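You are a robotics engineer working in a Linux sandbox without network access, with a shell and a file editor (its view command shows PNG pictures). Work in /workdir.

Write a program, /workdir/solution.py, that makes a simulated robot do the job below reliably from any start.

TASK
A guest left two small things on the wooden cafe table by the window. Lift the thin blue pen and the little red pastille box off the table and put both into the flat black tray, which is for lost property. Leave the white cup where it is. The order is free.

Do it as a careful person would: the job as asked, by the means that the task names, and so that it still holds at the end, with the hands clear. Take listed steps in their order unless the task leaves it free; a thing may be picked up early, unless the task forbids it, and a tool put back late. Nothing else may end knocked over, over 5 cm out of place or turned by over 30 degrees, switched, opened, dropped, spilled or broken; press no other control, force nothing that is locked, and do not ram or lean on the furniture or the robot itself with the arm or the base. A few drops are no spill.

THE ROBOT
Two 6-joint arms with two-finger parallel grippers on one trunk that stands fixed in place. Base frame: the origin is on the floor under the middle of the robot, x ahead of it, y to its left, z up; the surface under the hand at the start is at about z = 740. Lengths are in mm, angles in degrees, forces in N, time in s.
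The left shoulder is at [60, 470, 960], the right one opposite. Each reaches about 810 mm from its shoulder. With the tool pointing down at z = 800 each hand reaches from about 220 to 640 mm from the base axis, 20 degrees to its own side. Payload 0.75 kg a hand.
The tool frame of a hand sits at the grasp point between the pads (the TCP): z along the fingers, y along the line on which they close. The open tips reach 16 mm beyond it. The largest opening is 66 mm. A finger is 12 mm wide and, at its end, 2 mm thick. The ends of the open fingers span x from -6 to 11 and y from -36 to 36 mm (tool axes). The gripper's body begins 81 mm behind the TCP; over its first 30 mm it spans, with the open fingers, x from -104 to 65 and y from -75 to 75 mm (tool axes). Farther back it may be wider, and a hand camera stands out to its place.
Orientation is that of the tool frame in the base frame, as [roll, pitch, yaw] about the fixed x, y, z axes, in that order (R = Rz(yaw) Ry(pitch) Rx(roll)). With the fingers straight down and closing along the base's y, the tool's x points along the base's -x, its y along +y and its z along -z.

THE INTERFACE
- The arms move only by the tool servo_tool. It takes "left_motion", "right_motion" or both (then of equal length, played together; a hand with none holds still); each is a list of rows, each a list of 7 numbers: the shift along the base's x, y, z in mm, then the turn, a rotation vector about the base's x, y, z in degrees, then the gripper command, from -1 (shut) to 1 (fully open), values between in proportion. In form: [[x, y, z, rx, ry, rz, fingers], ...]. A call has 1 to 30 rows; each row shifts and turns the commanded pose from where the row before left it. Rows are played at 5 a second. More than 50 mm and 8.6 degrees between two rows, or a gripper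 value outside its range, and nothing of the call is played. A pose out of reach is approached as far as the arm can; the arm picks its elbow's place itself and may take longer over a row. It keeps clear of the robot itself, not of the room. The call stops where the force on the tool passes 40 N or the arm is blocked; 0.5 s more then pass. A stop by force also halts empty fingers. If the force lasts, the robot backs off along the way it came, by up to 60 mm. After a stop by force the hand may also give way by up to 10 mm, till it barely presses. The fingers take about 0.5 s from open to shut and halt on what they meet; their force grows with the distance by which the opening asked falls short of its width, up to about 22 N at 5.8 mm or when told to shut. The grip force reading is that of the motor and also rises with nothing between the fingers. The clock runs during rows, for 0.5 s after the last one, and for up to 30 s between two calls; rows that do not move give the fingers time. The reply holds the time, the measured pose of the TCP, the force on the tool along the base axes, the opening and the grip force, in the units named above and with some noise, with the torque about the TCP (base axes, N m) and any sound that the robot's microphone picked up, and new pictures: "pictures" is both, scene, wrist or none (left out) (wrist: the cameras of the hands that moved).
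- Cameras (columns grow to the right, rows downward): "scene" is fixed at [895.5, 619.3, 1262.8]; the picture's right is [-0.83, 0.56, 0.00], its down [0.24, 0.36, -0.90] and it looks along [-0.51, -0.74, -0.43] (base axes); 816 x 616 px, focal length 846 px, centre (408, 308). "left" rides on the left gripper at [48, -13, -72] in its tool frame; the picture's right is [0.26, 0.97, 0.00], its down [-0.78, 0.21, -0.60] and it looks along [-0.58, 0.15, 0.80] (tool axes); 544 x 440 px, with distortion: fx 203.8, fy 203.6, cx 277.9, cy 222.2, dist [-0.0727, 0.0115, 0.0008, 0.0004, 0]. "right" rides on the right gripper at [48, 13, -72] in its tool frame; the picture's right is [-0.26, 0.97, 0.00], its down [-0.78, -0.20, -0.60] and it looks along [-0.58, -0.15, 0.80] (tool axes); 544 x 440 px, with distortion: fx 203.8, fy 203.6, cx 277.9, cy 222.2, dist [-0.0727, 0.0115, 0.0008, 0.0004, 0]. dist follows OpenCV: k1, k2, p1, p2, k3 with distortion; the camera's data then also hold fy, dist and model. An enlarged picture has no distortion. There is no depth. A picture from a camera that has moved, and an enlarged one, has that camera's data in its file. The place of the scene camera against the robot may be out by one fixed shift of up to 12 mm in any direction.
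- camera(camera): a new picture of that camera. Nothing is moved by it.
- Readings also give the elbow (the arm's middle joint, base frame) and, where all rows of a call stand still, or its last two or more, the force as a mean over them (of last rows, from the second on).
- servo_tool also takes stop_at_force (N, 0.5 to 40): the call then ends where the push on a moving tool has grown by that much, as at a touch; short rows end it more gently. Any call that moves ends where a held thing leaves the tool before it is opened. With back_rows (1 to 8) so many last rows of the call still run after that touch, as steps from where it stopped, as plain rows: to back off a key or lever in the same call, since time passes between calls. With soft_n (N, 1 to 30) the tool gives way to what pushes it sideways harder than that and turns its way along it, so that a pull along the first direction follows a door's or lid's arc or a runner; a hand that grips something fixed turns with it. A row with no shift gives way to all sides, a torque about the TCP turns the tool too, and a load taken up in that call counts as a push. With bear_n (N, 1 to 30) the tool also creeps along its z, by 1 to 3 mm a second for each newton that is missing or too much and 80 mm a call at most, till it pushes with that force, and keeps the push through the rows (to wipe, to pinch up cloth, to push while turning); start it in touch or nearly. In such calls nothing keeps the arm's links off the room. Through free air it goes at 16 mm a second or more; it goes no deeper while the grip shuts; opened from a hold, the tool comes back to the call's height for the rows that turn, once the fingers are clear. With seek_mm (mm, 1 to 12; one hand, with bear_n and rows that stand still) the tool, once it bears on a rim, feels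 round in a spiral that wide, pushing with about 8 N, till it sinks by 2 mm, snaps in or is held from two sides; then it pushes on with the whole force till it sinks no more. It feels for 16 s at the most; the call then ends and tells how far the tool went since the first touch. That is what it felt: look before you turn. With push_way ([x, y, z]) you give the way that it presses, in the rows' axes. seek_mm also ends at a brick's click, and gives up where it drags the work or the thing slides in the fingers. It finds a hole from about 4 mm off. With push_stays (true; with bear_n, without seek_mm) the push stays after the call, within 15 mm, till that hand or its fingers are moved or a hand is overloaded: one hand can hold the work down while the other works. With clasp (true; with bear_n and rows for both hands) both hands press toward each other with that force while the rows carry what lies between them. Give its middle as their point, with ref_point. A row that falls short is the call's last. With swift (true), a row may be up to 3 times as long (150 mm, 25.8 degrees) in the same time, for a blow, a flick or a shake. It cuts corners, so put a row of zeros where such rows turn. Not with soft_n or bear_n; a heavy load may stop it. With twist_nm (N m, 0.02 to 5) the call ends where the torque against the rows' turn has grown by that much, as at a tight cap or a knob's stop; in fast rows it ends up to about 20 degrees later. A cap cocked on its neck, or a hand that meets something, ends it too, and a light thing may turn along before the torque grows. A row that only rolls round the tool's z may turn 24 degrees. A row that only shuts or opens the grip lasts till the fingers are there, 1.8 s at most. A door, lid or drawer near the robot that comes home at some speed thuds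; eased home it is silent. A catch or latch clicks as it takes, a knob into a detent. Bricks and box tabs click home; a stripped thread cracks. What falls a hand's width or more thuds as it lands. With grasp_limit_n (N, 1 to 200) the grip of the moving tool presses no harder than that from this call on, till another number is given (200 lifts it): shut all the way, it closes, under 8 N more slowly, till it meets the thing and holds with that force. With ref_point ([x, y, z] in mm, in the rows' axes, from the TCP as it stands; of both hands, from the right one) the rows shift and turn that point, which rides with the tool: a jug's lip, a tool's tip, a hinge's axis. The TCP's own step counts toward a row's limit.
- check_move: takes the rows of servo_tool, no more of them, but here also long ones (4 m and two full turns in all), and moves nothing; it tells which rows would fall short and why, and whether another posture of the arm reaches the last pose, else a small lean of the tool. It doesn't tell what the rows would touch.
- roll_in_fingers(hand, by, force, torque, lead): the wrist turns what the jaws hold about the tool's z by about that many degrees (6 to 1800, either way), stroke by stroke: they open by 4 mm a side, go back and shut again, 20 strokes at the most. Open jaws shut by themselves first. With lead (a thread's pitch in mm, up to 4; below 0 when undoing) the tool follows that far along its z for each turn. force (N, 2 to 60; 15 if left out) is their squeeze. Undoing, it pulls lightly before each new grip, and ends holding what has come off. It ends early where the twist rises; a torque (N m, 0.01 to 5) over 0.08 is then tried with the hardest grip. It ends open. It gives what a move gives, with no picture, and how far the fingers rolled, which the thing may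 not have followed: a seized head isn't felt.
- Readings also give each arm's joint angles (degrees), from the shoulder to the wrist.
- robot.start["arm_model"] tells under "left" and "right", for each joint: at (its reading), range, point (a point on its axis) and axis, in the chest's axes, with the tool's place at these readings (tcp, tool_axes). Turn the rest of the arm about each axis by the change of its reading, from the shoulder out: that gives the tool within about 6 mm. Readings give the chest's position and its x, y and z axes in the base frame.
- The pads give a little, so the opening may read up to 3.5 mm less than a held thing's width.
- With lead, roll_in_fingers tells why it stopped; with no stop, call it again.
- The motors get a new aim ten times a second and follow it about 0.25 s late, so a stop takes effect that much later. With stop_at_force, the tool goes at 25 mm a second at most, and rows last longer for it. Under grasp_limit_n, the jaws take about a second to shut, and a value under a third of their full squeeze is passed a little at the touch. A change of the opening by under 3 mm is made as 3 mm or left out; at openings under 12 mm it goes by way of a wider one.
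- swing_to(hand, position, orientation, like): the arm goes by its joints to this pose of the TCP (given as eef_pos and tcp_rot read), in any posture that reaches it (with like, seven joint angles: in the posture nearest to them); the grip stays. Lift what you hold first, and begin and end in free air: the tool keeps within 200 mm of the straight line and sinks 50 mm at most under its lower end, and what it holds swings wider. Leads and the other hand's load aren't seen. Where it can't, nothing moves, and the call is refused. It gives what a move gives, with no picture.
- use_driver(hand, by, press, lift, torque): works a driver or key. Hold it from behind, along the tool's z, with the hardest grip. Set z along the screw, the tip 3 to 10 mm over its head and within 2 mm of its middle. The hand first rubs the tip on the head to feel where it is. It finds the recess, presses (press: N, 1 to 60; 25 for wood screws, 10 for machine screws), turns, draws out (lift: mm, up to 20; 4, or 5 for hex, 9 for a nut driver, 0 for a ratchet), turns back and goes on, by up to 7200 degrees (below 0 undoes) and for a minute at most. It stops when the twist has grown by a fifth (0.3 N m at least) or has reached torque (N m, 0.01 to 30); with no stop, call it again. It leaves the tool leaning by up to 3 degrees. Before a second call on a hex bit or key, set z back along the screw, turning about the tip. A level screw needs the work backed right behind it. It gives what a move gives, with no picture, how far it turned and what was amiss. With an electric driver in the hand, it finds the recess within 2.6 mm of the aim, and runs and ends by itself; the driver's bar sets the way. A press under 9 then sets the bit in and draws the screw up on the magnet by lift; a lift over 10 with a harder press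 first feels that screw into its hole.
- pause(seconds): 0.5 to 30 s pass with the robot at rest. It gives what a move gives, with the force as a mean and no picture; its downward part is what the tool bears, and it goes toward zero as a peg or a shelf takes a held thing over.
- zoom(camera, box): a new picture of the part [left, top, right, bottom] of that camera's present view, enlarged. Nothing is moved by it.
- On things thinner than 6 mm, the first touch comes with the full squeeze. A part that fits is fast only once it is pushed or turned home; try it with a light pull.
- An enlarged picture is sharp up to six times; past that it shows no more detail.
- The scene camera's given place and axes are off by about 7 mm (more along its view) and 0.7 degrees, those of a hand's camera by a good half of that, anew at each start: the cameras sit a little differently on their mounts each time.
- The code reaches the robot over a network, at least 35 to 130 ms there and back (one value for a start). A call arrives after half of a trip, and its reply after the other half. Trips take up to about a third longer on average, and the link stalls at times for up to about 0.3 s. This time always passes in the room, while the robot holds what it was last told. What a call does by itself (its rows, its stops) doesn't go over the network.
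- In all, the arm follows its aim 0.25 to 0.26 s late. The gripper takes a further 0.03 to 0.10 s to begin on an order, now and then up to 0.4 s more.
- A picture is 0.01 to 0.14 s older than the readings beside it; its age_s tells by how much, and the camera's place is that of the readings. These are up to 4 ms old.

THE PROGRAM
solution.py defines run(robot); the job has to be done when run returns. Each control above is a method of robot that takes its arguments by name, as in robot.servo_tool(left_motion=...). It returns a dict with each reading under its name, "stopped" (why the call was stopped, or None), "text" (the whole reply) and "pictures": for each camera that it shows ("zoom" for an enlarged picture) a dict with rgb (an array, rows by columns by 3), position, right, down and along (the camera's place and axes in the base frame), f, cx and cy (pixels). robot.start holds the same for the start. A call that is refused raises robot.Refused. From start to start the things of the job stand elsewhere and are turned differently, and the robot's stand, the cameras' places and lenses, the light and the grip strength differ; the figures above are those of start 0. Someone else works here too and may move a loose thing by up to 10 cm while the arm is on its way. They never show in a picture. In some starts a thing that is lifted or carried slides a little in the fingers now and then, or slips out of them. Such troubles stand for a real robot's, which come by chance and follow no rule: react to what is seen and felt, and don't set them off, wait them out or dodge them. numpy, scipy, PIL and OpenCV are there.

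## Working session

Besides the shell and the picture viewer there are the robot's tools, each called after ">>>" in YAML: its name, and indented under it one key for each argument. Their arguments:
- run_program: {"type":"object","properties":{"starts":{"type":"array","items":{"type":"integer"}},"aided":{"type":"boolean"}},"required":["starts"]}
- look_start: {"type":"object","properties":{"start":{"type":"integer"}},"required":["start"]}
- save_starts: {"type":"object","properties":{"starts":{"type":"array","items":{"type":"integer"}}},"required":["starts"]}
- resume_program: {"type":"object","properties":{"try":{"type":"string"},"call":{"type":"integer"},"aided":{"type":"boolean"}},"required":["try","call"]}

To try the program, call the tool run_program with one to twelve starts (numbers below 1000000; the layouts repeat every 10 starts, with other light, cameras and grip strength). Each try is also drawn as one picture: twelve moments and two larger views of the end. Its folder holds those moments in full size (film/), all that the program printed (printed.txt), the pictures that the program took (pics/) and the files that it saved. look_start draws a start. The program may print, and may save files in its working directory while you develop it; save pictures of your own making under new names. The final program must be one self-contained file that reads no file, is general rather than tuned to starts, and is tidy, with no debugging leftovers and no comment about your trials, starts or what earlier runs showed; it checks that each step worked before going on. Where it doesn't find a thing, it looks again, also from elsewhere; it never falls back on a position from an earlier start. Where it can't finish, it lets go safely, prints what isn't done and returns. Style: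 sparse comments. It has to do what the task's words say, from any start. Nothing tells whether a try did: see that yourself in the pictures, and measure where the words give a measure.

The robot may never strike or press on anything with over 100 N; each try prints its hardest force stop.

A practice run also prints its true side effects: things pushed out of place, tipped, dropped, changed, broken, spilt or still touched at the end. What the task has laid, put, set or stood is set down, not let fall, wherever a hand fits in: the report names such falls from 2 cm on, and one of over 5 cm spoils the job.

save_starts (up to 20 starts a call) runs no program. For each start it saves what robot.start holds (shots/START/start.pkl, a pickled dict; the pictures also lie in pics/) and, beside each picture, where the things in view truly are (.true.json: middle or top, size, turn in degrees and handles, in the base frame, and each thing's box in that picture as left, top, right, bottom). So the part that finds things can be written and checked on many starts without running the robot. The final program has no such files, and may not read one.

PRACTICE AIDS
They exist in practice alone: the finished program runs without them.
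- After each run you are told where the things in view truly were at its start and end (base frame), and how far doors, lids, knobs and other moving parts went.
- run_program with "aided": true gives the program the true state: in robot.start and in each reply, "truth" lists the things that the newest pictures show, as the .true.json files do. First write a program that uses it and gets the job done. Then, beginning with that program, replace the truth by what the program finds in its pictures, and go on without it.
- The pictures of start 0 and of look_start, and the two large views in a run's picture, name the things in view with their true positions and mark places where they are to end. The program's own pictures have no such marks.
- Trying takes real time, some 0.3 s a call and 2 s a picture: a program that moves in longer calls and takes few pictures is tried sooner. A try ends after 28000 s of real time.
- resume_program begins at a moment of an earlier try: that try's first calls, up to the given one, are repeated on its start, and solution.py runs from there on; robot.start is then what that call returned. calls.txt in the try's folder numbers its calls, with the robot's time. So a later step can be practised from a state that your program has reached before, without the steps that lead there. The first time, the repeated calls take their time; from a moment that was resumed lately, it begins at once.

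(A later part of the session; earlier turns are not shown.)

```bash
cd /workdir/dev && cat mk.sh && wc -l part_*.py && cat part_geom.py part_view.py part_find.py
```

```text
cd /workdir/dev; cat part_geom.py part_view.py part_find.py part_arm.py part_plan.py part_job.py > sol0.py; cp sol0.py ../solution.py
   63 part_aided.py
  174 part_arm.py
  224 part_find.py
  113 part_geom.py
  286 part_job.py
  148 part_plan.py
  129 part_view.py
 1137 total
"""Puts the blue pen and the red pastille box into the black lost-property tray."""
from dataclasses import dataclass, replace

import cv2
import numpy as np
from scipy.ndimage import map_coordinates
from scipy.optimize import least_squares
from scipy.spatial import ConvexHull
from scipy.spatial.transform import Rotation

TABLE = 740.0
TRAY_FLOOR = TABLE + 3.5
PEN_SIZE = (142.0, 11.0, 10.0)
BARREL, BARREL_OFFSET = 84.0, 17.0  # length of the blue part, and how far it lies from the pen's middle
BOX_SIZES = ((48.0, 22.0, 75.0), (75.0, 48.0, 22.0), (75.0, 22.0, 48.0))  # standing, flat, on edge
TRAY_SIZE = (251.0, 341.0, 64.0)
CUP_SIZE = (76.0, 76.0, 56.0)
THINGS = ("pen", "box")
PEN_GRIP, BOX_GRIP = 200.0, 8.0  # force limits; the box is a light carton
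TIP = 16.0
OPEN = 66.0
CLEAR_Z = TABLE + 100  # whatever travels sideways stays above this
UP = np.array([0.0, 0.0, 1.0])


# ---------------------------------------------------------------- geometry

def wrap(angle, period=360.0):
    return (angle + period / 2) % period - period / 2


def spin(axis, degrees):
    return Rotation.from_rotvec(np.multiply.outer(np.radians(degrees), np.eye(3)[axis])).as_matrix()


def tool_axes(angles):
    """Angles are (yaw, roll, tilt); all zero is fingers down with the camera facing ahead."""
    yaw, roll, tilt = np.asarray(angles, float).T
    return spin(2, yaw) @ spin(0, roll) @ spin(1, -tilt) @ np.diag([-1.0, 1.0, -1.0])


def tool_angles(axes):
    yaw, roll, pitch = Rotation.from_matrix(axes @ np.diag([-1.0, 1.0, -1.0])).as_euler("ZXY", degrees=True)
    return np.array([yaw, roll, -pitch])


def grid(*axes):
    return np.stack(np.meshgrid(*axes, indexing="ij"), -1).reshape(-1, len(axes)).astype(float)


def signed_length(gaps):
    return np.linalg.norm(np.maximum(gaps, 0), axis=-1) + np.minimum(gaps.max(-1), 0)


@dataclass
class Block:
    """An upright cuboid with rounded corners, given by the middle of its foot."""
    foot: np.ndarray
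    yaw: float
    size: tuple
    radius: float = 0.0

    def world(self, points):
        return np.asarray(points, float) @ spin(2, self.yaw).T + self.foot

    def local(self, points):
        return (points - self.foot) @ spin(2, self.yaw)

    def differs(self, other, shift, turn):
        return self.size != other.size or np.hypot(*(self.foot - other.foot)[:2]) > shift \
            or abs(wrap(self.yaw - other.yaw, 180)) > turn

    def corners(self):
        return self.world(grid((-0.5, 0.5), (-0.5, 0.5), (0, 1)) * self.size)

    def inset(self, points):
        """How far points lie inside the outline, seen from above."""
        return (np.array(self.size[:2]) / 2 - np.abs(self.local(points)[..., :2])).min(-1)

    def distance(self, points):
        q = self.local(points)
        flat = np.abs(q[..., :2]) - np.array(self.size[:2]) / 2 + self.radius
        gaps = np.stack([signed_length(flat) - self.radius, q[..., 2] - self.size[2]], -1)
        return signed_length(gaps)


ROBOT_SHELF = Block(np.array([30.0, 0.0, TABLE]), 0.0, (305.0, 1200.0, 95.0))


def tray_walls(tray, thickness=16.0):
    a, b, h = tray.size
    return [Block(tray.world([s * (a / 2 - 3), 0, 0]), tray.yaw, (thickness, b, h)) for s in (-1, 1)] + \
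           [Block(tray.world([0, s * (b / 2 - 3), 0]), tray.yaw, (a, thickness, h)) for s in (-1, 1)]


def hand_spheres(opening, camera):
    """The hand as spheres (x, y, z, radius) in the tool frame."""
    finger = ((2, 1, 10, 6), (1, 5, -4, 10), (-10, 11, -25, 11), (10, 11, -25, 11),
              (-16, 16, -46, 13), (16, 16, -46, 13), (0, 14, -62, 16))
    spheres = [(x, s * (opening / 2 + y), z, r) for x, y, z, r in finger for s in (-1, 1)]
    spheres += [(x, y, -86, 13) for x in (-9, 9) for y in (-64, -42, -21, 0, 21, 42, 64)]
    spheres += [(*(camera + [7, 0, -10]), 14), (-92, 0, -112, 28), (-55, 0, -118, 25), (-10, 0, -125, 32)]
    return np.array(spheres, float)


def clearance(positions, axes, spheres, obstacles):
    points = positions[:, None] + spheres[:, :3] @ axes.transpose(0, 2, 1)
    return np.min([(o.distance(points) - spheres[:, 3]).min(1) for o in obstacles], axis=0)


def short_of(value, wanted, scale):
    return (np.maximum(wanted - value, 0) / scale) ** 2


# ---------------------------------------------------------------- pictures

class View:
    """A picture with its camera model and colour measures.

    A pose error is (turn about x, turn about y, lift) of the camera, taken about the pivot.
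    """

    def __init__(self, picture, hand=None, known_error=None):
        self.origin = np.array(picture["position"], float)
        self.axes = np.array([picture["right"], picture["down"], picture["along"]], float).T
        self.focal = np.array([picture["f"], picture.get("fy", picture["f"])])
        self.centre = np.array([picture["cx"], picture["cy"]]) - 0.5
        self.lens = np.array(picture.get("dist", np.zeros(5)), float)
        self.pivot = hand.position if hand else self.origin
        self.doubt = np.array([3.0, 3.0, 5.0] if hand else [0.5, 0.5, 8.0])
        if known_error is not None:
            self.origin, self.axes = self.pose(known_error)
            self.doubt /= 20
        height, width = picture["rgb"].shape[:2]
        self.blind = np.zeros((height, width), bool)
        if hand:
            coarse = grid(np.arange(0, height, 2), np.arange(0, width, 2))[:, ::-1] + 0.5
            hidden = fingers_hide(self.rays(coarse) @ hand.axes, hand.camera, hand.width)
            self.blind = hidden.reshape((height + 1) // 2, -1).repeat(2, 0).repeat(2, 1)[:height, :width]
        self.blind[[0, -1]] = self.blind[:, [0, -1]] = True
        self.measure_colours(picture["rgb"])

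    def measure_colours(self, rgb):
        r, g, b = cv2.split(cv2.GaussianBlur(rgb.astype(np.float32), (0, 0), 0.7))
        warm, yellow = np.log((r + 8) / (g + 8)), np.log((g + 8) / (b + 8))
        wood = (warm > 0.22) & (warm < 0.65) & (yellow > 0.12) & (warm > 0.95 * yellow) & (warm < 2.5 * yellow) \
            & (r > 70) & ~self.blind
        table = wood & (warm > 0.29)
        typical = [np.median(c[table]) for c in (r, g, b)] if table.sum() > 1500 else [135.0, 92.0, 68.0]
        warmth = np.log((typical[0] + 8) / (typical[1] + 8))
        ratio = np.clip((typical[0] - typical[1]) / (typical[1] - typical[2]), 1.3, 2.6)
        light = np.log((r + 10) / (typical[0] + 10))
        self.wood = wood
        self.red = np.minimum((r - g) - ratio * np.maximum(g - b, 0), r - 55) * (135 / typical[0]) ** 0.5
        glare = (r > 244) & (g - b < 45) & (cv2.GaussianBlur(r - g, (0, 0), 2) > 20)  # overexposed red
        self.glare = cv2.morphologyEx(glare.astype(np.uint8), cv2.MORPH_OPEN, np.ones((3, 3), np.uint8))
        self.blue = np.log((b + 20) / (r + 20))
        self.black = -np.clip(light, -1.2, 0.2) - 2 * np.clip(warm - warmth, -0.3, 0.0)
        self.white = np.log((g + 10) / (typical[1] + 10)) * (warm < 0.6 * warmth) * (np.abs(yellow - 0.1) < 0.17)

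    def distort(self, xy):
        k1, k2, p1, p2, k3 = self.lens
        x, y = xy[..., 0], xy[..., 1]
        r2 = np.minimum(x * x + y * y, 6.0)
        gain = 1 + r2 * (k1 + r2 * (k2 + r2 * k3))
        return np.stack([x * gain + 2 * p1 * x * y + p2 * (r2 + 2 * x * x),
                         y * gain + p1 * (r2 + 2 * y * y) + 2 * p2 * x * y], -1)

    def pose(self, error):
        turn = Rotation.from_rotvec([error[0], error[1], 0], degrees=True).as_matrix()
        return self.pivot + turn @ (self.origin - self.pivot) + UP * error[2], turn @ self.axes

    def flatten(self, points, error=(0, 0, 0)):
        """Points on the plane one unit before the lens, free of distortion."""
        origin, axes = self.pose(error)
        q = (points - origin) @ axes
        return q[..., :2] / np.maximum(q[..., 2:], 0.15 * np.linalg.norm(q, axis=-1, keepdims=True))

    def project(self, points, error=(0, 0, 0)):
        return self.distort(self.flatten(points, error)) * self.focal + self.centre

    def undistort(self, pixels):
        seen = (pixels - self.centre) / self.focal
        xy = seen.copy()
        for _ in range(12):
            xy += 0.8 * (seen - self.distort(xy))
        return xy

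    def rays(self, pixels, error=(0, 0, 0)):
        xy = self.undistort(pixels)
        return np.concatenate([xy, np.ones_like(xy[..., :1])], -1) @ self.pose(error)[1].T

    def on_plane(self, pixels, height):
        rays = self.rays(pixels)
        return self.origin + rays * ((height - self.origin[2]) / np.minimum(rays[..., 2:], -1e-3))

    def sample(self, image, pixels):
        """Values at the pixels, and whether each of them is in plain view."""
        values = map_coordinates(image.astype(np.float32, copy=False), [pixels[..., 1], pixels[..., 0]], order=1, mode="nearest")
        column = np.clip(np.rint(pixels[..., 0]), 0, image.shape[1] - 1).astype(int)
        row = np.clip(np.rint(pixels[..., 1]), 0, image.shape[0] - 1).astype(int)
        return values, ~self.blind[row, column]

    def blobs(self, measure, weak, strong, gap):
        mask = ((measure > weak) & ~self.blind).astype(np.uint8)
        count, labels = cv2.connectedComponents(cv2.dilate(mask, np.ones((gap, gap), np.uint8)))
        labels *= mask
        cores = np.bincount(labels[measure > strong], minlength=count)
        for label in np.flatnonzero(cores[1:] >= 6) + 1:
            yield np.argwhere(labels == label)[:, ::-1].astype(float)

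    def at_edge(self, pixels):
        return ~self.sample(self.blind, pixels[..., None, :] + grid((-3, 0, 3), (-3, 0, 3)))[1].all(-1)

    def on_furniture(self, pixels):
        """The share of a blob's surroundings that looks like the table top or the tray."""
        mask = np.zeros(self.blind.shape, np.uint8)
        cv2.fillConvexPoly(mask, cv2.convexHull(pixels.astype(np.int32)), 1)
        ring = (cv2.dilate(mask, np.ones((17, 17), np.uint8)) > cv2.dilate(mask, np.ones((7, 7), np.uint8))) & ~self.blind
        return (self.wood | (self.black > 0.35))[ring].mean() if ring.any() else 0.0


def ray_hits(origin, rays, normals, limits):
    """Which rays pass through the convex body normals . p <= limits."""
    speed, gap = rays @ normals.T, limits - normals @ origin
    time = gap / np.where(np.abs(speed) < 1e-9, 1e-9, speed)
    return np.where(speed < 0, time, 0).max(-1) < np.where(speed >= 0, time, np.inf).min(-1)


def fingers_hide(rays, camera, opening, margin=3.5):
    hidden = rays[..., 2] < 0.12 * np.linalg.norm(rays, axis=-1)
    half = opening / 2
    for s in (-1, 1):
        normals = np.array([(0, -s, 0), (0, s, 0.48), (0, s, 0), (0, 0, 1), (1, 0, 0.38), (-1, 0, 0.42), (1, 0, 0), (-1, 0, 0)])
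        limits = np.array([-half, half + 10, half + 28, TIP, 14, 11, 29, 29]) + margin
        hidden |= ray_hits(camera, rays, normals.astype(float), limits)
    return hidden


def within_work_area(point):
    return 150 < point[0] < 1000 and abs(point[1]) < 560


# ---------------------------------------------------------------- finding things

@dataclass
class Sighting:
    thing: Block
    doubt: float  # rough error of its place, in mm
    whole: bool = True
    on_wood: float = 0.5  # how much of the ground round it is table top rather than tray


def sighting(view, thing, whole=True):
    offset = thing.foot - view.origin
    doubt = np.linalg.norm(thing.foot - view.pivot) * np.radians(view.doubt[0] + 0.5) * np.linalg.norm(offset) / abs(offset[2])
    ring = view.project(thing.world(grid(np.linspace(-0.5, 0.5, 9) * thing.size[0], np.array([-1, 1]) * (thing.size[1] / 2 + 14), (0,))))
    (wood, seen), (black, _) = view.sample(view.wood, ring), view.sample(view.black > 0.5, ring)
    wood, black = (wood * (1 - black))[seen].sum(), black[seen].sum()
    return Sighting(thing, (2 + doubt) * (1 if whole else 1.6), whole, (wood + 1) / (wood + black + 2))


def find_pen(view):
    """Finds the blue barrel; the dark grip at one of its ends tells which way the pen points."""
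    best, best_misfit = None, 1.0
    level = TABLE + PEN_SIZE[2] / 2
    for pixels in view.blobs(view.blue, 0.04, 0.2, 9):
        if len(pixels) > 9000:
            continue
        points = view.on_plane(pixels, level)
        middle = points.mean(0)
        if not within_work_area(middle) or view.on_furniture(pixels) < 0.55:
            continue
        way = np.linalg.svd(points - middle, full_matrices=False)[2][0]
        along, across = (points - middle) @ way, (points - middle) @ np.cross(UP, way)
        ends = np.percentile(along, [0.3, 99.7])
        cut = [view.at_edge(pixels[np.abs(along - end) < 3]).any() for end in ends]
        length = ends[1] - ends[0]
        misfit = max(np.log(length / BARREL) if any(cut) else abs(np.log(length / BARREL)), 0) / 0.45
        if length < 30 or across.std() > 7 or misfit + 0.5 * any(cut) > best_misfit:
            continue
        if cut[0] != cut[1]:
            ends = np.array([ends[1] - BARREL, ends[1]] if cut[0] else [ends[0], ends[0] + BARREL])
        shift = 0.0
        for end, s in zip(ends, (-1, 1)):
            line = middle + np.outer(end + s * np.arange(5, 26, 2), way)
            shades, seen = view.sample(view.black, view.project(line + np.outer((0, -13, 13), np.cross(UP, way))[:, None]))
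            if seen[0].sum() > 3 and seen[1:].sum() > 3:
                shade, ground = shades[0][seen[0]].mean(), shades[1:][seen[1:]].mean()
                shift += s * 5 * max(0.55 - ground, 0) * (shade - ground - 0.45)
        shift = np.clip(shift, -1, 1) * BARREL_OFFSET
        foot = np.r_[(middle + way * (ends.mean() + shift))[:2], TABLE]
        pen = Block(foot, np.degrees(np.arctan2(way[1], way[0])), PEN_SIZE)
        best, best_misfit = sighting(view, pen, not any(cut)), misfit + 0.5 * any(cut)
    return best


def fit_box(view, pixels):
    """Fits the box's outline to a blob, in each of the ways that it can rest."""
    turns = np.radians(np.arange(0, 360, 10))
    ways = np.c_[np.cos(turns), np.sin(turns)]
    hull = cv2.convexHull(pixels.astype(np.float32))[:, 0].astype(float)
    extents = view.undistort(hull) @ ways.T
    cut = view.at_edge(hull[extents.argmax(0)])
    noise = (0.8 + 0.008 * np.ptp(pixels, axis=0).max()) / view.focal[0]

    def residuals(x, size):
        corners = Block(np.r_[x[:2], TABLE], x[2], size).corners()
        miss = ((view.flatten(corners, x[3:]) @ ways.T).max(0) - extents.max(0)) / noise
        excess = np.sqrt(4 * np.log1p(np.maximum(miss, 0) ** 2 / 4))
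        return np.r_[0.6 * np.where(miss > 0, excess * np.where(cut, 0.05, 1), miss), x[3:] / view.doubt]

    fits = []
    for size in BOX_SIZES:
        place = view.on_plane(hull.mean(0), TABLE + size[2] / 2)[:2]
        seeds = sorted((np.r_[place, yaw, 0, 0, 0] for yaw in range(0, 180, 15)), key=lambda x: (residuals(x, size) ** 2).sum())
        fits += [(least_squares(residuals, x, args=(size,), x_scale=[3, 3, 5, 1, 1, 3], max_nfev=25), size) for x in seeds[:3]]
    fit, size = min(fits, key=lambda f: f[0].cost + 2.5 * (f[1] != BOX_SIZES[0]))
    return Block(np.r_[fit.x[:2], TABLE], fit.x[2], size), fit.cost, cut.mean(), fit.x[3:]


def find_box(view):
    best, best_misfit = None, 45.0
    plain = list(view.blobs(view.red, 20, 38, 5))
    glaring = [p for p in view.blobs(np.maximum(view.red, 25 * view.glare), 20, 38, 5) if len(p) not in map(len, plain)]
    for pixels, handicap in [(p, 3) for p in plain] + [(p, 0) for p in glaring]:
        middle = view.on_plane(pixels.mean(0), TABLE + 35)
        if not within_work_area(middle) or len(pixels) < 30 or view.on_furniture(pixels) < 0.4:
            continue
        spread = np.ptp(view.undistort(pixels[::max(1, len(pixels) // 300)]), axis=0).max() * ((middle - view.origin) @ view.axes[:, 2])
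        if not 22 < spread < 190:
            continue
        box, misfit, cut, error = fit_box(view, pixels)
        if misfit + 10 * cut + handicap < best_misfit and within_work_area(box.foot):
            best_misfit = misfit + 10 * cut + handicap
            best = sighting(view, box, cut < 0.1 and misfit < 14)
            best.info = (misfit, cut, error) #DBG
    return best


def find_cup(view):
    """The place where a disc of the cup's size is whitest against its surroundings."""
    middles = grid(np.arange(200, 900, 6), np.arange(-480, 480, 6), (TABLE + 32,))
    white = cv2.blur((view.white > 0.15).astype(np.float32), (3, 3))
    value, seen = view.sample(white, view.project(middles))
    middles = middles[seen & (value > 0.3)]
    if not len(middles):
        return None
    sight = middles - view.origin
    first = np.cross(sight, UP + 1e-3)
    second = np.cross(sight, first)
    turns = np.radians(np.arange(0, 360, 20))
    circle = sum(f(turns)[None, :, None] * (v / np.linalg.norm(v, axis=1, keepdims=True))[:, None]
                 for f, v in ((np.cos, first), (np.sin, second)))
    inner, inner_seen = view.sample(white, view.project(middles[:, None] + np.concatenate([12 * circle, 24 * circle], 1)))
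    outer, outer_seen = view.sample(white, view.project(middles[:, None] + np.concatenate([42 * circle, 54 * circle], 1)))
    wood, _ = view.sample(view.wood, view.project(middles[:, None] + 60 * circle))
    score = (inner * inner_seen).mean(1) - (outer * outer_seen + 0.3 * ~outer_seen).mean(1) + np.minimum(wood.mean(1) - 0.4, 0)
    best = np.argmax(score)
    return sighting(view, Block(np.r_[middles[best, :2], TABLE], 0.0, CUP_SIZE, CUP_SIZE[0] / 2)) if score[best] > 0.82 else None


def tray_model():
    """The tray's slabs as (low, high) corners, and points along its edges with their directions."""
    a, b, h = TRAY_SIZE[0] / 2, TRAY_SIZE[1] / 2, TRAY_SIZE[2]
    stub, lip = a - 25, 7.0
    slabs = [((-a, -b, 0), (a, b, lip)), ((-a, b - 3, 0), (a, b, h)), ((-a, -b, 0), (3 - a, b, h)), ((a - 3, -b, 0), (a, b, h)),
             ((-a, -b, 0), (-stub, 3 - b, h)), ((stub, -b, 0), (a, 3 - b, h))]
    edges = [((-a, b, z), (a, b, z)) for z in (0, h)] + [((-a, -b, 0), (a, -b, 0)), ((-stub, -b, lip), (stub, -b, lip))]
    for s in (-1, 1):
        edges += [((s * a, -b, z), (s * a, b, z)) for z in (0, h)]
        edges += [((s * x, y, 0), (s * x, y, h)) for x, y in ((a - 2, b - 2), (a - 2, 2 - b), (stub, -b))]
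    points, ways = [], []
    for first, last in np.array(edges, float):
        length = np.linalg.norm(last - first)
        share = np.arange(12, length - 11, 9) / length
        points += list(first + np.outer(share, last - first))
        ways += [(last - first) / length] * len(share)
    return np.array(slabs, float), np.array(points), np.array(ways)


def tray_covers(tray, origin, rays, slabs):
    normals = np.vstack([np.eye(3), -np.eye(3)])
    origin, rays = tray.local(origin), rays @ spin(2, tray.yaw)
    return np.any([ray_hits(origin, rays, normals, np.r_[high, -low]) for low, high in slabs], axis=0)


def guess_trays(view, count):
    """Places where the tray's surface would look black and the table round it would not."""
    a, b, h = np.array(TRAY_SIZE) * [0.5, 0.5, 1]
    rim = np.vstack([grid((-1, 1), np.linspace(-0.9, 0.9, 7)), grid(np.linspace(-0.8, 0.8, 5), (-1, 1))])
    inside = np.vstack([np.c_[rim * [a - 12, b - 12], np.full(len(rim), 5)], np.c_[rim * [a - 8, b - 8], np.full(len(rim), h - 12)][:14],
                        grid((-60, 0, 60), (-90, 0, 90), (5,))])
    outside = np.c_[rim * [a + 22, b + 22], np.zeros(len(rim))]
    black = cv2.blur(np.clip((view.black - 0.35) / 0.6, 0, 1), (5, 5))
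    feet = grid(np.arange(340, 861, 16), np.arange(-340, 421, 16), (TABLE,))
    guesses = []
    for yaw in range(0, 180, 10):
        turn = spin(2, yaw)
        eyes = (view.origin - feet) @ turn
        away = np.sign(outside[:, :2]) * (np.abs(rim) == 1)
        rise = np.maximum(away @ (-eyes[:, :2] + 0).T + np.abs(outside[:, :2] * away).sum(1, keepdims=True), 0).T / eyes[:, 2:]
        ring = outside + (rise * h * 1.1)[..., None] * np.c_[away, np.zeros(len(rim))]
        dark, dark_seen = view.sample(black, view.project(feet[:, None] + inside @ turn.T))
        light, light_seen = view.sample(black, view.project(feet[:, None] + ring @ turn.T))
        score = ((dark - 0.5) * dark_seen).sum(1) / np.maximum(dark_seen.sum(1), 0.7 * len(inside)) \
            + ((0.5 - light) * light_seen).sum(1) / np.maximum(light_seen.sum(1), 0.7 * len(outside))
        guesses += [(score[k], Block(feet[k], float(yaw), TRAY_SIZE)) for k in np.argsort(-score)[:3]]
    chosen = []
    for _, tray in sorted(guesses, key=lambda g: -g[0]):
        if all(np.linalg.norm(tray.foot - c.foot) > 35 or abs(wrap(tray.yaw - c.yaw, 180)) > 15 for c in chosen):
            chosen.append(tray)
    return chosen[:count]


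def fit_tray(view, tray, trust=200.0):
    """Draws the tray's outline to the nearest steps from black to lighter. Also gives the share that fits and the pose error."""
    slabs, points, ways = tray_model()
    x = np.r_[tray.foot[:2], tray.yaw, 0, 0, 0]
    seed = x.copy()
    doubt = np.r_[trust, trust, trust / 4, view.doubt]
    for search in (30, 22, 15, 10, 6, 4):
        tray = Block(np.r_[x[:2], TABLE], x[2], TRAY_SIZE)
        origin = view.pose(x[3:])[0]
        pixels = view.project(tray.world(points), x[3:])
        tangents = view.project(tray.world(points + ways), x[3:]) - pixels
        normals = tangents[:, ::-1] * [1, -1] / (np.linalg.norm(tangents, axis=1, keepdims=True) + 1e-9)
        scale = view.focal[0] / np.linalg.norm(tray.world(points) - origin, axis=1)
        sides = [tray_covers(tray, origin, view.rays(pixels + (s * np.maximum(2.5 * scale, 1.5))[:, None] * normals, x[3:]), slabs)
                 for s in (-1, 1)]
        normals *= np.where(sides[0], 1, -1)[:, None]
        steps = np.linspace(-1, 1, 41)
        offsets = np.outer(np.maximum(search * scale, 3), steps)
        probes = pixels[:, None] + offsets[..., None] * normals[:, None]
        half = (np.maximum(1.5 * scale, 1.3) * (1 + search / 20))[:, None, None] * normals[:, None]
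        (inner, inner_seen), (outer, outer_seen) = (view.sample(view.black, probes + s * half) for s in (-1, 1))
        usable = (sides[0] != sides[1]) & inner_seen[:, 20] & outer_seen[:, 20]
        contrast = (inner - outer) * inner_seen * outer_seen * (inner > 0.5)
        pick = (contrast * (1 - 0.5 * steps**2)).argmax(1)
        strength = contrast[np.arange(len(pick)), pick]
        found = usable & (strength > 0.2)
        if found.sum() < 15:
            return tray, 0.0, x[3:]
        goals = probes[np.arange(len(pick)), pick][found]
        noise = np.maximum(search * scale[found] / 5, 1.0)
        weight = 0.5 * np.minimum(strength[found] / 0.6, 1)

        def residuals(x):
            moved = view.project(Block(np.r_[x[:2], TABLE], x[2], TRAY_SIZE).world(points[found]), x[3:])
            miss = ((moved - goals) * normals[found]).sum(1) / noise
            return np.r_[weight * np.sign(miss) * np.sqrt(2 * np.log1p(miss**2 / 2)), (x - seed) / doubt]

        fit = least_squares(residuals, x, max_nfev=8)
        x = fit.x
    share = (np.abs(fit.fun[:-6] / weight) < 1.3).sum() / max(usable.sum(), 60)
    return Block(np.r_[x[:2], TABLE], x[2], TRAY_SIZE), share - 0.01 * (fit.fun[-3:] ** 2).sum(), x[3:]


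def find_tray(view):
    seeds = [replace(tray, yaw=tray.yaw + flip) for tray in guess_trays(view, 4) for flip in (0, 180)]
    tray, share, _ = max((fit_tray(view, seed) for seed in seeds), key=lambda fit: fit[1])
    return tray if share > 0.65 else None


FINDERS = {"pen": find_pen, "box": find_box, "cup": find_cup}
```

```bash
cd /workdir/dev && cat part_arm.py part_plan.py
```

```text
# ---------------------------------------------------------------- arms

class Trouble(Exception):
    pass


class Dropped(Trouble):
    pass


class Arm:
    def __init__(self, robot, side):
        self.robot, self.side = robot, side
        self.reading = robot.start
        self.opening = OPEN
        self.held_width = None
        model = robot.start["arm_model"][side]
        points = np.array(model["point"] + [model["tcp"]])[[1, 3, 5, 7]]
        self.shoulder = points[0] + robot.start["chest position"]
        self.upper, self.fore, self.hand = np.linalg.norm(np.diff(points, axis=0), axis=1)
        self.reach = self.upper + self.fore - 22
        self.camera = (robot.start["pictures"][side]["position"] - self.position) @ self.axes

    @property
    def position(self):
        return np.array(self.reading[self.side + "_eef_pos"])

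    @property
    def axes(self):
        return Rotation.from_euler("xyz", self.reading[self.side + "_tcp_rot"], degrees=True).as_matrix()

    @property
    def angles(self):
        return tool_angles(self.axes)

    @property
    def width(self):
        return self.reading[self.side + "_gripper_width"]

    def bearing(self, points):
        offset = points - self.shoulder
        return np.degrees(np.arctan2(offset[..., 1], offset[..., 0]))

    def strain(self, positions, axes):
        """Cost of tool poses: 0 when comfortable, rising toward the joints' limits, inf beyond them."""
        along = axes[..., 2]
        wrist = positions - self.hand * along - self.shoulder
        span = np.linalg.norm(wrist, axis=-1)
        rise = np.arcsin(wrist[..., 2] / span)
        upper, fore = self.upper, self.fore
        lift = np.degrees(rise + np.arccos(np.clip((upper**2 + span**2 - fore**2) / (2 * upper * span), -1, 1)))
        dip = rise - np.arccos(np.clip((fore**2 + span**2 - upper**2) / (2 * fore * span), -1, 1))
        heading = np.arctan2(wrist[..., 1], wrist[..., 0])
        forearm = np.stack([np.cos(dip) * np.cos(heading), np.cos(dip) * np.sin(heading), np.sin(dip)], -1)
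        hinge = np.stack([-np.sin(heading), np.cos(heading), 0 * heading], -1)
        bent = np.cross(forearm, along)
        sine = np.linalg.norm(bent, axis=-1) + 1e-9
        bend = np.degrees(np.arctan2(sine, (forearm * along).sum(-1)))
        twist = np.degrees(np.arccos(np.clip((bent * hinge).sum(-1) / sine, -1, 1)))
        roll = np.degrees(np.arccos(np.clip((bent * axes[..., 1]).sum(-1) / sine, -1, 1)))
        margins = np.stack([(self.reach - span) / 24, (lift - 10.5) / 5, (bend - 15) / 20, (120 - bend) / 10,
                            (80 - twist) / 40, (160 - roll) / 60, (span - 200) / 50])
        return np.where(margins.min(0) > 0, short_of(margins, 1, 1).sum(0), np.inf)

    def play(self, rows, **options):
        """Tells whether all rows ran."""
        rows = [[float(v) for v in row] + [2 * self.opening / OPEN - 1] for row in rows]
        for first in range(0, len(rows), 30):
            self.reading = self.robot.servo_tool(**{self.side + "_motion": rows[first:first + 30]}, **options)
            if self.reading["stopped"]: print("STOP", self.position, self.width, self.reading["stopped"][:110]) #DBG
            if self.held_width and self.width < self.held_width - 5:
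                self.held_width = None
                raise Dropped("it slipped out of the fingers")
            if self.reading["stopped"]:
                return False
        return True

    def grip(self, width, force):
        """Shuts the fingers and tells whether they hold something of this width."""
        self.opening = 0.0
        self.play([np.zeros(6)] * 5, grasp_limit_n=force)
        if abs(self.width + 1.5 - width) < 4.5:
            self.held_width = self.width
        return self.held_width is not None

    def release(self, opening):
        self.opening, self.held_width = opening, None
        self.play([np.zeros(6)] * 5)

    def glide(self, position, angles, pace=30.0):
        """One smooth move; the wrist goes along a straight line, so it stays within reach."""
        start, goal = self.angles, np.array(angles, float)
        wrists = np.array([self.position - self.hand * self.axes[:, 2], position - self.hand * tool_axes(goal)[:, 2]])
        for pose, bearing in zip((start, goal), self.bearing(wrists)):
            pose[0] = bearing + wrap(pose[0] - bearing)

        def path(share):
            axes = tool_axes(start + share[:, None] * (goal - start))
            wrist = wrists[0] + share[:, None] * (wrists[1] - wrists[0])
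            return axes, wrist, wrist + self.hand * axes[:, :, 2]

        share = np.linspace(0, 1, 101)
        _, wrist, points = path(share)
        stretch = np.linalg.norm(wrist - self.shoulder, axis=1) / (self.upper + self.fore)
        elbow = 2 * np.degrees(np.arccos(np.minimum(stretch, 1)))
        effort = np.maximum(np.linalg.norm(np.diff(points, axis=0), axis=1) / pace, np.abs(np.diff(elbow)) / (pace / 6))
        effort = np.r_[0, np.cumsum(np.maximum(effort, np.abs(goal - start).sum() / 750 + 1e-6))]
        clock = np.linspace(0, 1, int(np.ceil(1.5 * max(effort[-1], 1))) + 1)
        axes, _, points = path(np.interp(clock * clock * (3 - 2 * clock) * effort[-1], effort, share))
        turns = Rotation.from_matrix(axes[1:] @ axes[:-1].transpose(0, 2, 1)).as_rotvec(degrees=True)
        return self.play(np.hstack([np.diff(points, axis=0), turns]))

    def move(self, position, angles, tolerance=(6.0, 10.0), pace=30.0):
        """Moves and makes up for the soft joints' lag; tolerance is (sideways, vertical).

        Joint friction alone can trip the force stop at long reach, so a stopped move goes on more slowly.
        """
        level, stops = min(self.position[2], position[2]), 0
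        for _ in range(6):
            if not self.glide(position, angles, pace / 2**stops):
                stops += 1
                if stops > 2:
                    break
                self.rise(level)
                continue
            miss = self.position - position
            if np.hypot(*miss[:2]) < tolerance[0] and abs(miss[2]) < tolerance[1]:
                return
        if np.linalg.norm(self.position - position) > 20:
            raise Trouble("the hand did not get there")

    def rise(self, height):
        """Goes straight up in stages to at least this height, drawing in only where the arm is too short."""
        place, angles, pace = self.position[:2], self.angles, 15.0
        for stage in (28, 45) + (120,) * 6:
            if self.position[2] > height - 4:
                return
            goal = np.r_[place, min(height + 8, self.position[2] + stage)]
            wrist = goal - self.hand * self.axes[:, 2] - self.shoulder
            room = np.sqrt(max(self.reach**2 - wrist[2] ** 2, 0))
            goal[:2] -= wrist[:2] * max(0.0, 1 - room / np.hypot(*wrist[:2]))
            if not self.glide(goal, angles, pace):
                pace = max(pace / 2, 4.0)
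        if self.position[2] < height - 20:
            raise Trouble("the hand could not rise")

    def travel(self, position, angles):
        self.rise(CLEAR_Z + TIP + 15)
        self.move(position, angles, (12.0, 15.0))

    def touch_down(self, position, below):
        """Sinks in ever shorter steps till the hand halts on something. Tells whether it did."""
        if not self.glide(np.r_[position[:2], self.position[2] - 25], self.angles, 12.0):
            return True
        heights, steps = [self.position[2]], []
        while heights[-1] > position[2] - below and len(steps) < 40:
            steps.append(np.clip((heights[-1] - position[2] - 12) / 3, 3, 8))
            drift = np.clip(0.5 * (position - self.position)[:2], -steps[-1] / 4, steps[-1] / 4)
            if not self.play([[*drift, -steps[-1], 0, 0, 0]]):
                return True
            heights.append(self.position[2])
            if len(steps) > 1 and heights[-3] - heights[-1] < 0.22 * sum(steps[-2:]):
                return True
        return False

    def ease_off(self, lift):
        """Takes back the push on the ground; with lift, till the hand just leaves it."""
        level = self.position[2]
        for _ in range(12):
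            if self.position[2] > level + 0.7 or (not lift and self.reading[self.side + "_wrist_force"][2] < 0):
                return
            self.play([[0, 0, 3, 0, 0, 0]])


# ---------------------------------------------------------------- planning

@dataclass
class Grasp:
    arm: Arm
    yaw: float
    tilt: float
    cost: float

    def pose(self, thing):
        angles = np.array([self.yaw + wrap(thing.yaw - self.yaw, 180), 0, self.tilt])
        return thing.foot + grip_offset(thing, angles)[0], angles


@dataclass
class Spot:
    thing: Block
    angles: np.ndarray
    cost: float


def is_pen(thing):
    return thing.size == PEN_SIZE


def is_low(thing):
    return thing.size[2] < 30


def openings(thing):
    """The openings for taking hold and for letting go."""
    return (40.0, 18.0) if is_pen(thing) else (min(OPEN, thing.size[1] + 36), min(OPEN, thing.size[1] + 26))


def grip_offset(thing, angles):
    """From the middle of the thing's foot to the TCP that holds it, for level or rolled hands."""
    angles = np.atleast_2d(angles)
    depth = 3.5 + 5 * np.abs(np.sin(np.radians(angles[:, 2]))) if is_pen(thing) else 0.0
    tips = max(thing.size[2] - 40, 3.0) if not is_pen(thing) else depth
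    reach = TIP - 3.5 if is_pen(thing) else TIP
    return np.multiply.outer(tips * np.ones(len(angles)), UP) - tool_axes(angles) @ [2.0, 0, reach]


def travel_height(thing, angles):
    """TCP height at which both the hand and what it holds pass over everything."""
    return CLEAR_Z + grip_offset(thing, angles)[0, 2] + 0.5 * np.abs(angles[1:]).max() + (0 if is_pen(thing) else 15)


def pose_cost(arm, thing, feet, angles, opening, obstacles, least_room=4.0):
    """Cost of the hand coming straight down to hold the thing at these places."""
    axes = tool_axes(angles)
    positions = feet + grip_offset(thing, angles)
    raised = np.c_[positions[:, :2], positions[:, 2] + 70]
    cost = arm.strain(positions, axes) + 0.5 * arm.strain(raised, axes)
    keep = np.flatnonzero(np.isfinite(cost))
    for part in np.array_split(keep, len(keep) // 4000 + 1):
        if len(part):
            room = clearance(positions[part], axes[part], hand_spheres(opening, arm.camera), obstacles)
            cost[part] += np.where(room > least_room, short_of(room, 32, 13), np.inf)
    return cost


def plan_grasps(arm, thing, obstacles):
    options = grid((thing.yaw, thing.yaw + 180), (-20, -10, 0, 10, 20, 25, 30, 35, 40))
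    angles = np.insert(options, 1, 0, axis=1)
    cost = pose_cost(arm, thing, thing.foot, angles, openings(thing)[0], obstacles, -15.0)
    cost += (options[:, 1] / (25 if is_pen(thing) else 35)) ** 2 + 0.3 * (options[:, 1] < 0)
    return sorted((Grasp(arm, *o, c) for o, c in zip(options, cost) if np.isfinite(c)), key=lambda g: g.cost)


def plan_spot(arm, thing, tilt, feet, obstacles, extra=None):
    """The best of these places, with the hand's turn, to set the held thing down."""
    rolls = (-24, -16, -8, 0, 8, 16, 24) if is_pen(thing) else (0,)
    turns = grid(np.arange(-120, 121, 15), rolls, (tilt,))
    turns[:, 0] += arm.bearing(feet.mean(0))
    feet, angles = np.repeat(feet, len(turns), 0), np.tile(turns, (len(feet), 1))
    ends = np.array([(s * (thing.size[0] - thing.size[1]) / 2, 0, 5, 0.7 * thing.size[1]) for s in (-1, -0.5, 0, 0.5, 1)])
    room = clearance(feet, spin(2, angles[:, 0]), ends, obstacles)
    feet, angles, room = feet[room > 10], angles[room > 10], room[room > 10]
    if not len(feet):
        return None
    cost = pose_cost(arm, thing, feet, angles, openings(thing)[1], obstacles)
    cost += short_of(room, 45, 17) + (angles[:, 1] / 25) ** 2 + 0.1 * ((angles[:, 0] - arm.bearing(feet)) / 90) ** 2
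    if extra:
        cost += extra(feet, angles)
    best = np.argmin(cost)
    if not np.isfinite(cost[best]):
        return None
    return Spot(Block(feet[best], angles[best, 0], thing.size), angles[best], cost[best])


def tray_places(tray, step):
    a, b = tray.size[0] / 2 - 30, tray.size[1] / 2 - 30
    return tray.world(grid(np.linspace(-a, a, int(2 * a / step)), np.linspace(-b, b, int(2 * b / step)),
                           (TRAY_FLOOR - tray.foot[2],)))


def plan_direct(arms, thing, tray, obstacles):
    """The best grasp from which the same hand also reaches into the tray."""
    best = None
    for arm in arms:
        spots = {}
        for grasp in plan_grasps(arm, thing, obstacles):
            if best and grasp.cost > best.cost:
                break
            if grasp.tilt not in spots:
                spots[grasp.tilt] = plan_spot(arm, thing, grasp.tilt, tray_places(tray, 16), obstacles)
            if spots[grasp.tilt] and (not best or grasp.cost + spots[grasp.tilt].cost < best.cost):
                best = replace(grasp, cost=grasp.cost + spots[grasp.tilt].cost)
    return best


def plan_relay(arms, thing, tray, places, obstacles):
    """A grasp and a place on the table from which a second grasp gets the thing into the tray."""
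    onward = [(plan_spot(arm, thing, tilt, tray_places(tray, 20), obstacles), arm, tilt)
              for arm in arms for tilt in (0, 10, 20, 30)]
    onward = [(spot.cost + (tilt / 35) ** 2, arm, tilt) for spot, arm, tilt in onward if spot]
    grasps = sorted((g for arm in arms for g in plan_grasps(arm, thing, obstacles)), key=lambda g: g.cost)
    if not onward or not len(places):
        return None, None
    last_leg, taker, tilt = min(onward, key=lambda o: o[0])
    obstacles = obstacles + [tray]

    def second_grasp(feet, angles):
        bearing = taker.bearing(feet)
        turned = np.c_[bearing + wrap(angles[:, 0] - bearing, 180), 0 * bearing, 0 * bearing + tilt]
        cost = pose_cost(taker, thing, feet, turned, openings(thing)[0], obstacles)
        return cost + ((turned[:, 0] - bearing) / 60) ** 2 + np.linalg.norm(feet - thing.foot, axis=1) / 1000

    for grasp in grasps:
        spot = plan_spot(grasp.arm, thing, grasp.tilt, places, obstacles, second_grasp)
        if spot:
            return replace(grasp, cost=grasp.cost + spot.cost + last_leg), spot
    return None, None


def plan_view(arm, target, distance, turn=0.0):
    """A pose that has the target a little above the fingertips in the hand's picture."""
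    options = grid(np.arange(-75, 76, 15), (0,), np.arange(0, 56, 5))
    cost = ((options[:, 0] - turn) / 60) ** 2 + (options[:, 2] / 40) ** 2
    options[:, 0] += arm.bearing(target)
    axes = tool_axes(options)
    positions = target - axes @ [48 - 0.2 * (distance + 72), 0, distance]
    cost += arm.strain(positions, axes) + np.where((positions[:, 2] > CLEAR_Z + 50) & (positions[:, 0] > 250), 0, np.inf)
    best = np.argmin(cost)
    return positions[best], options[best], cost[best]
```

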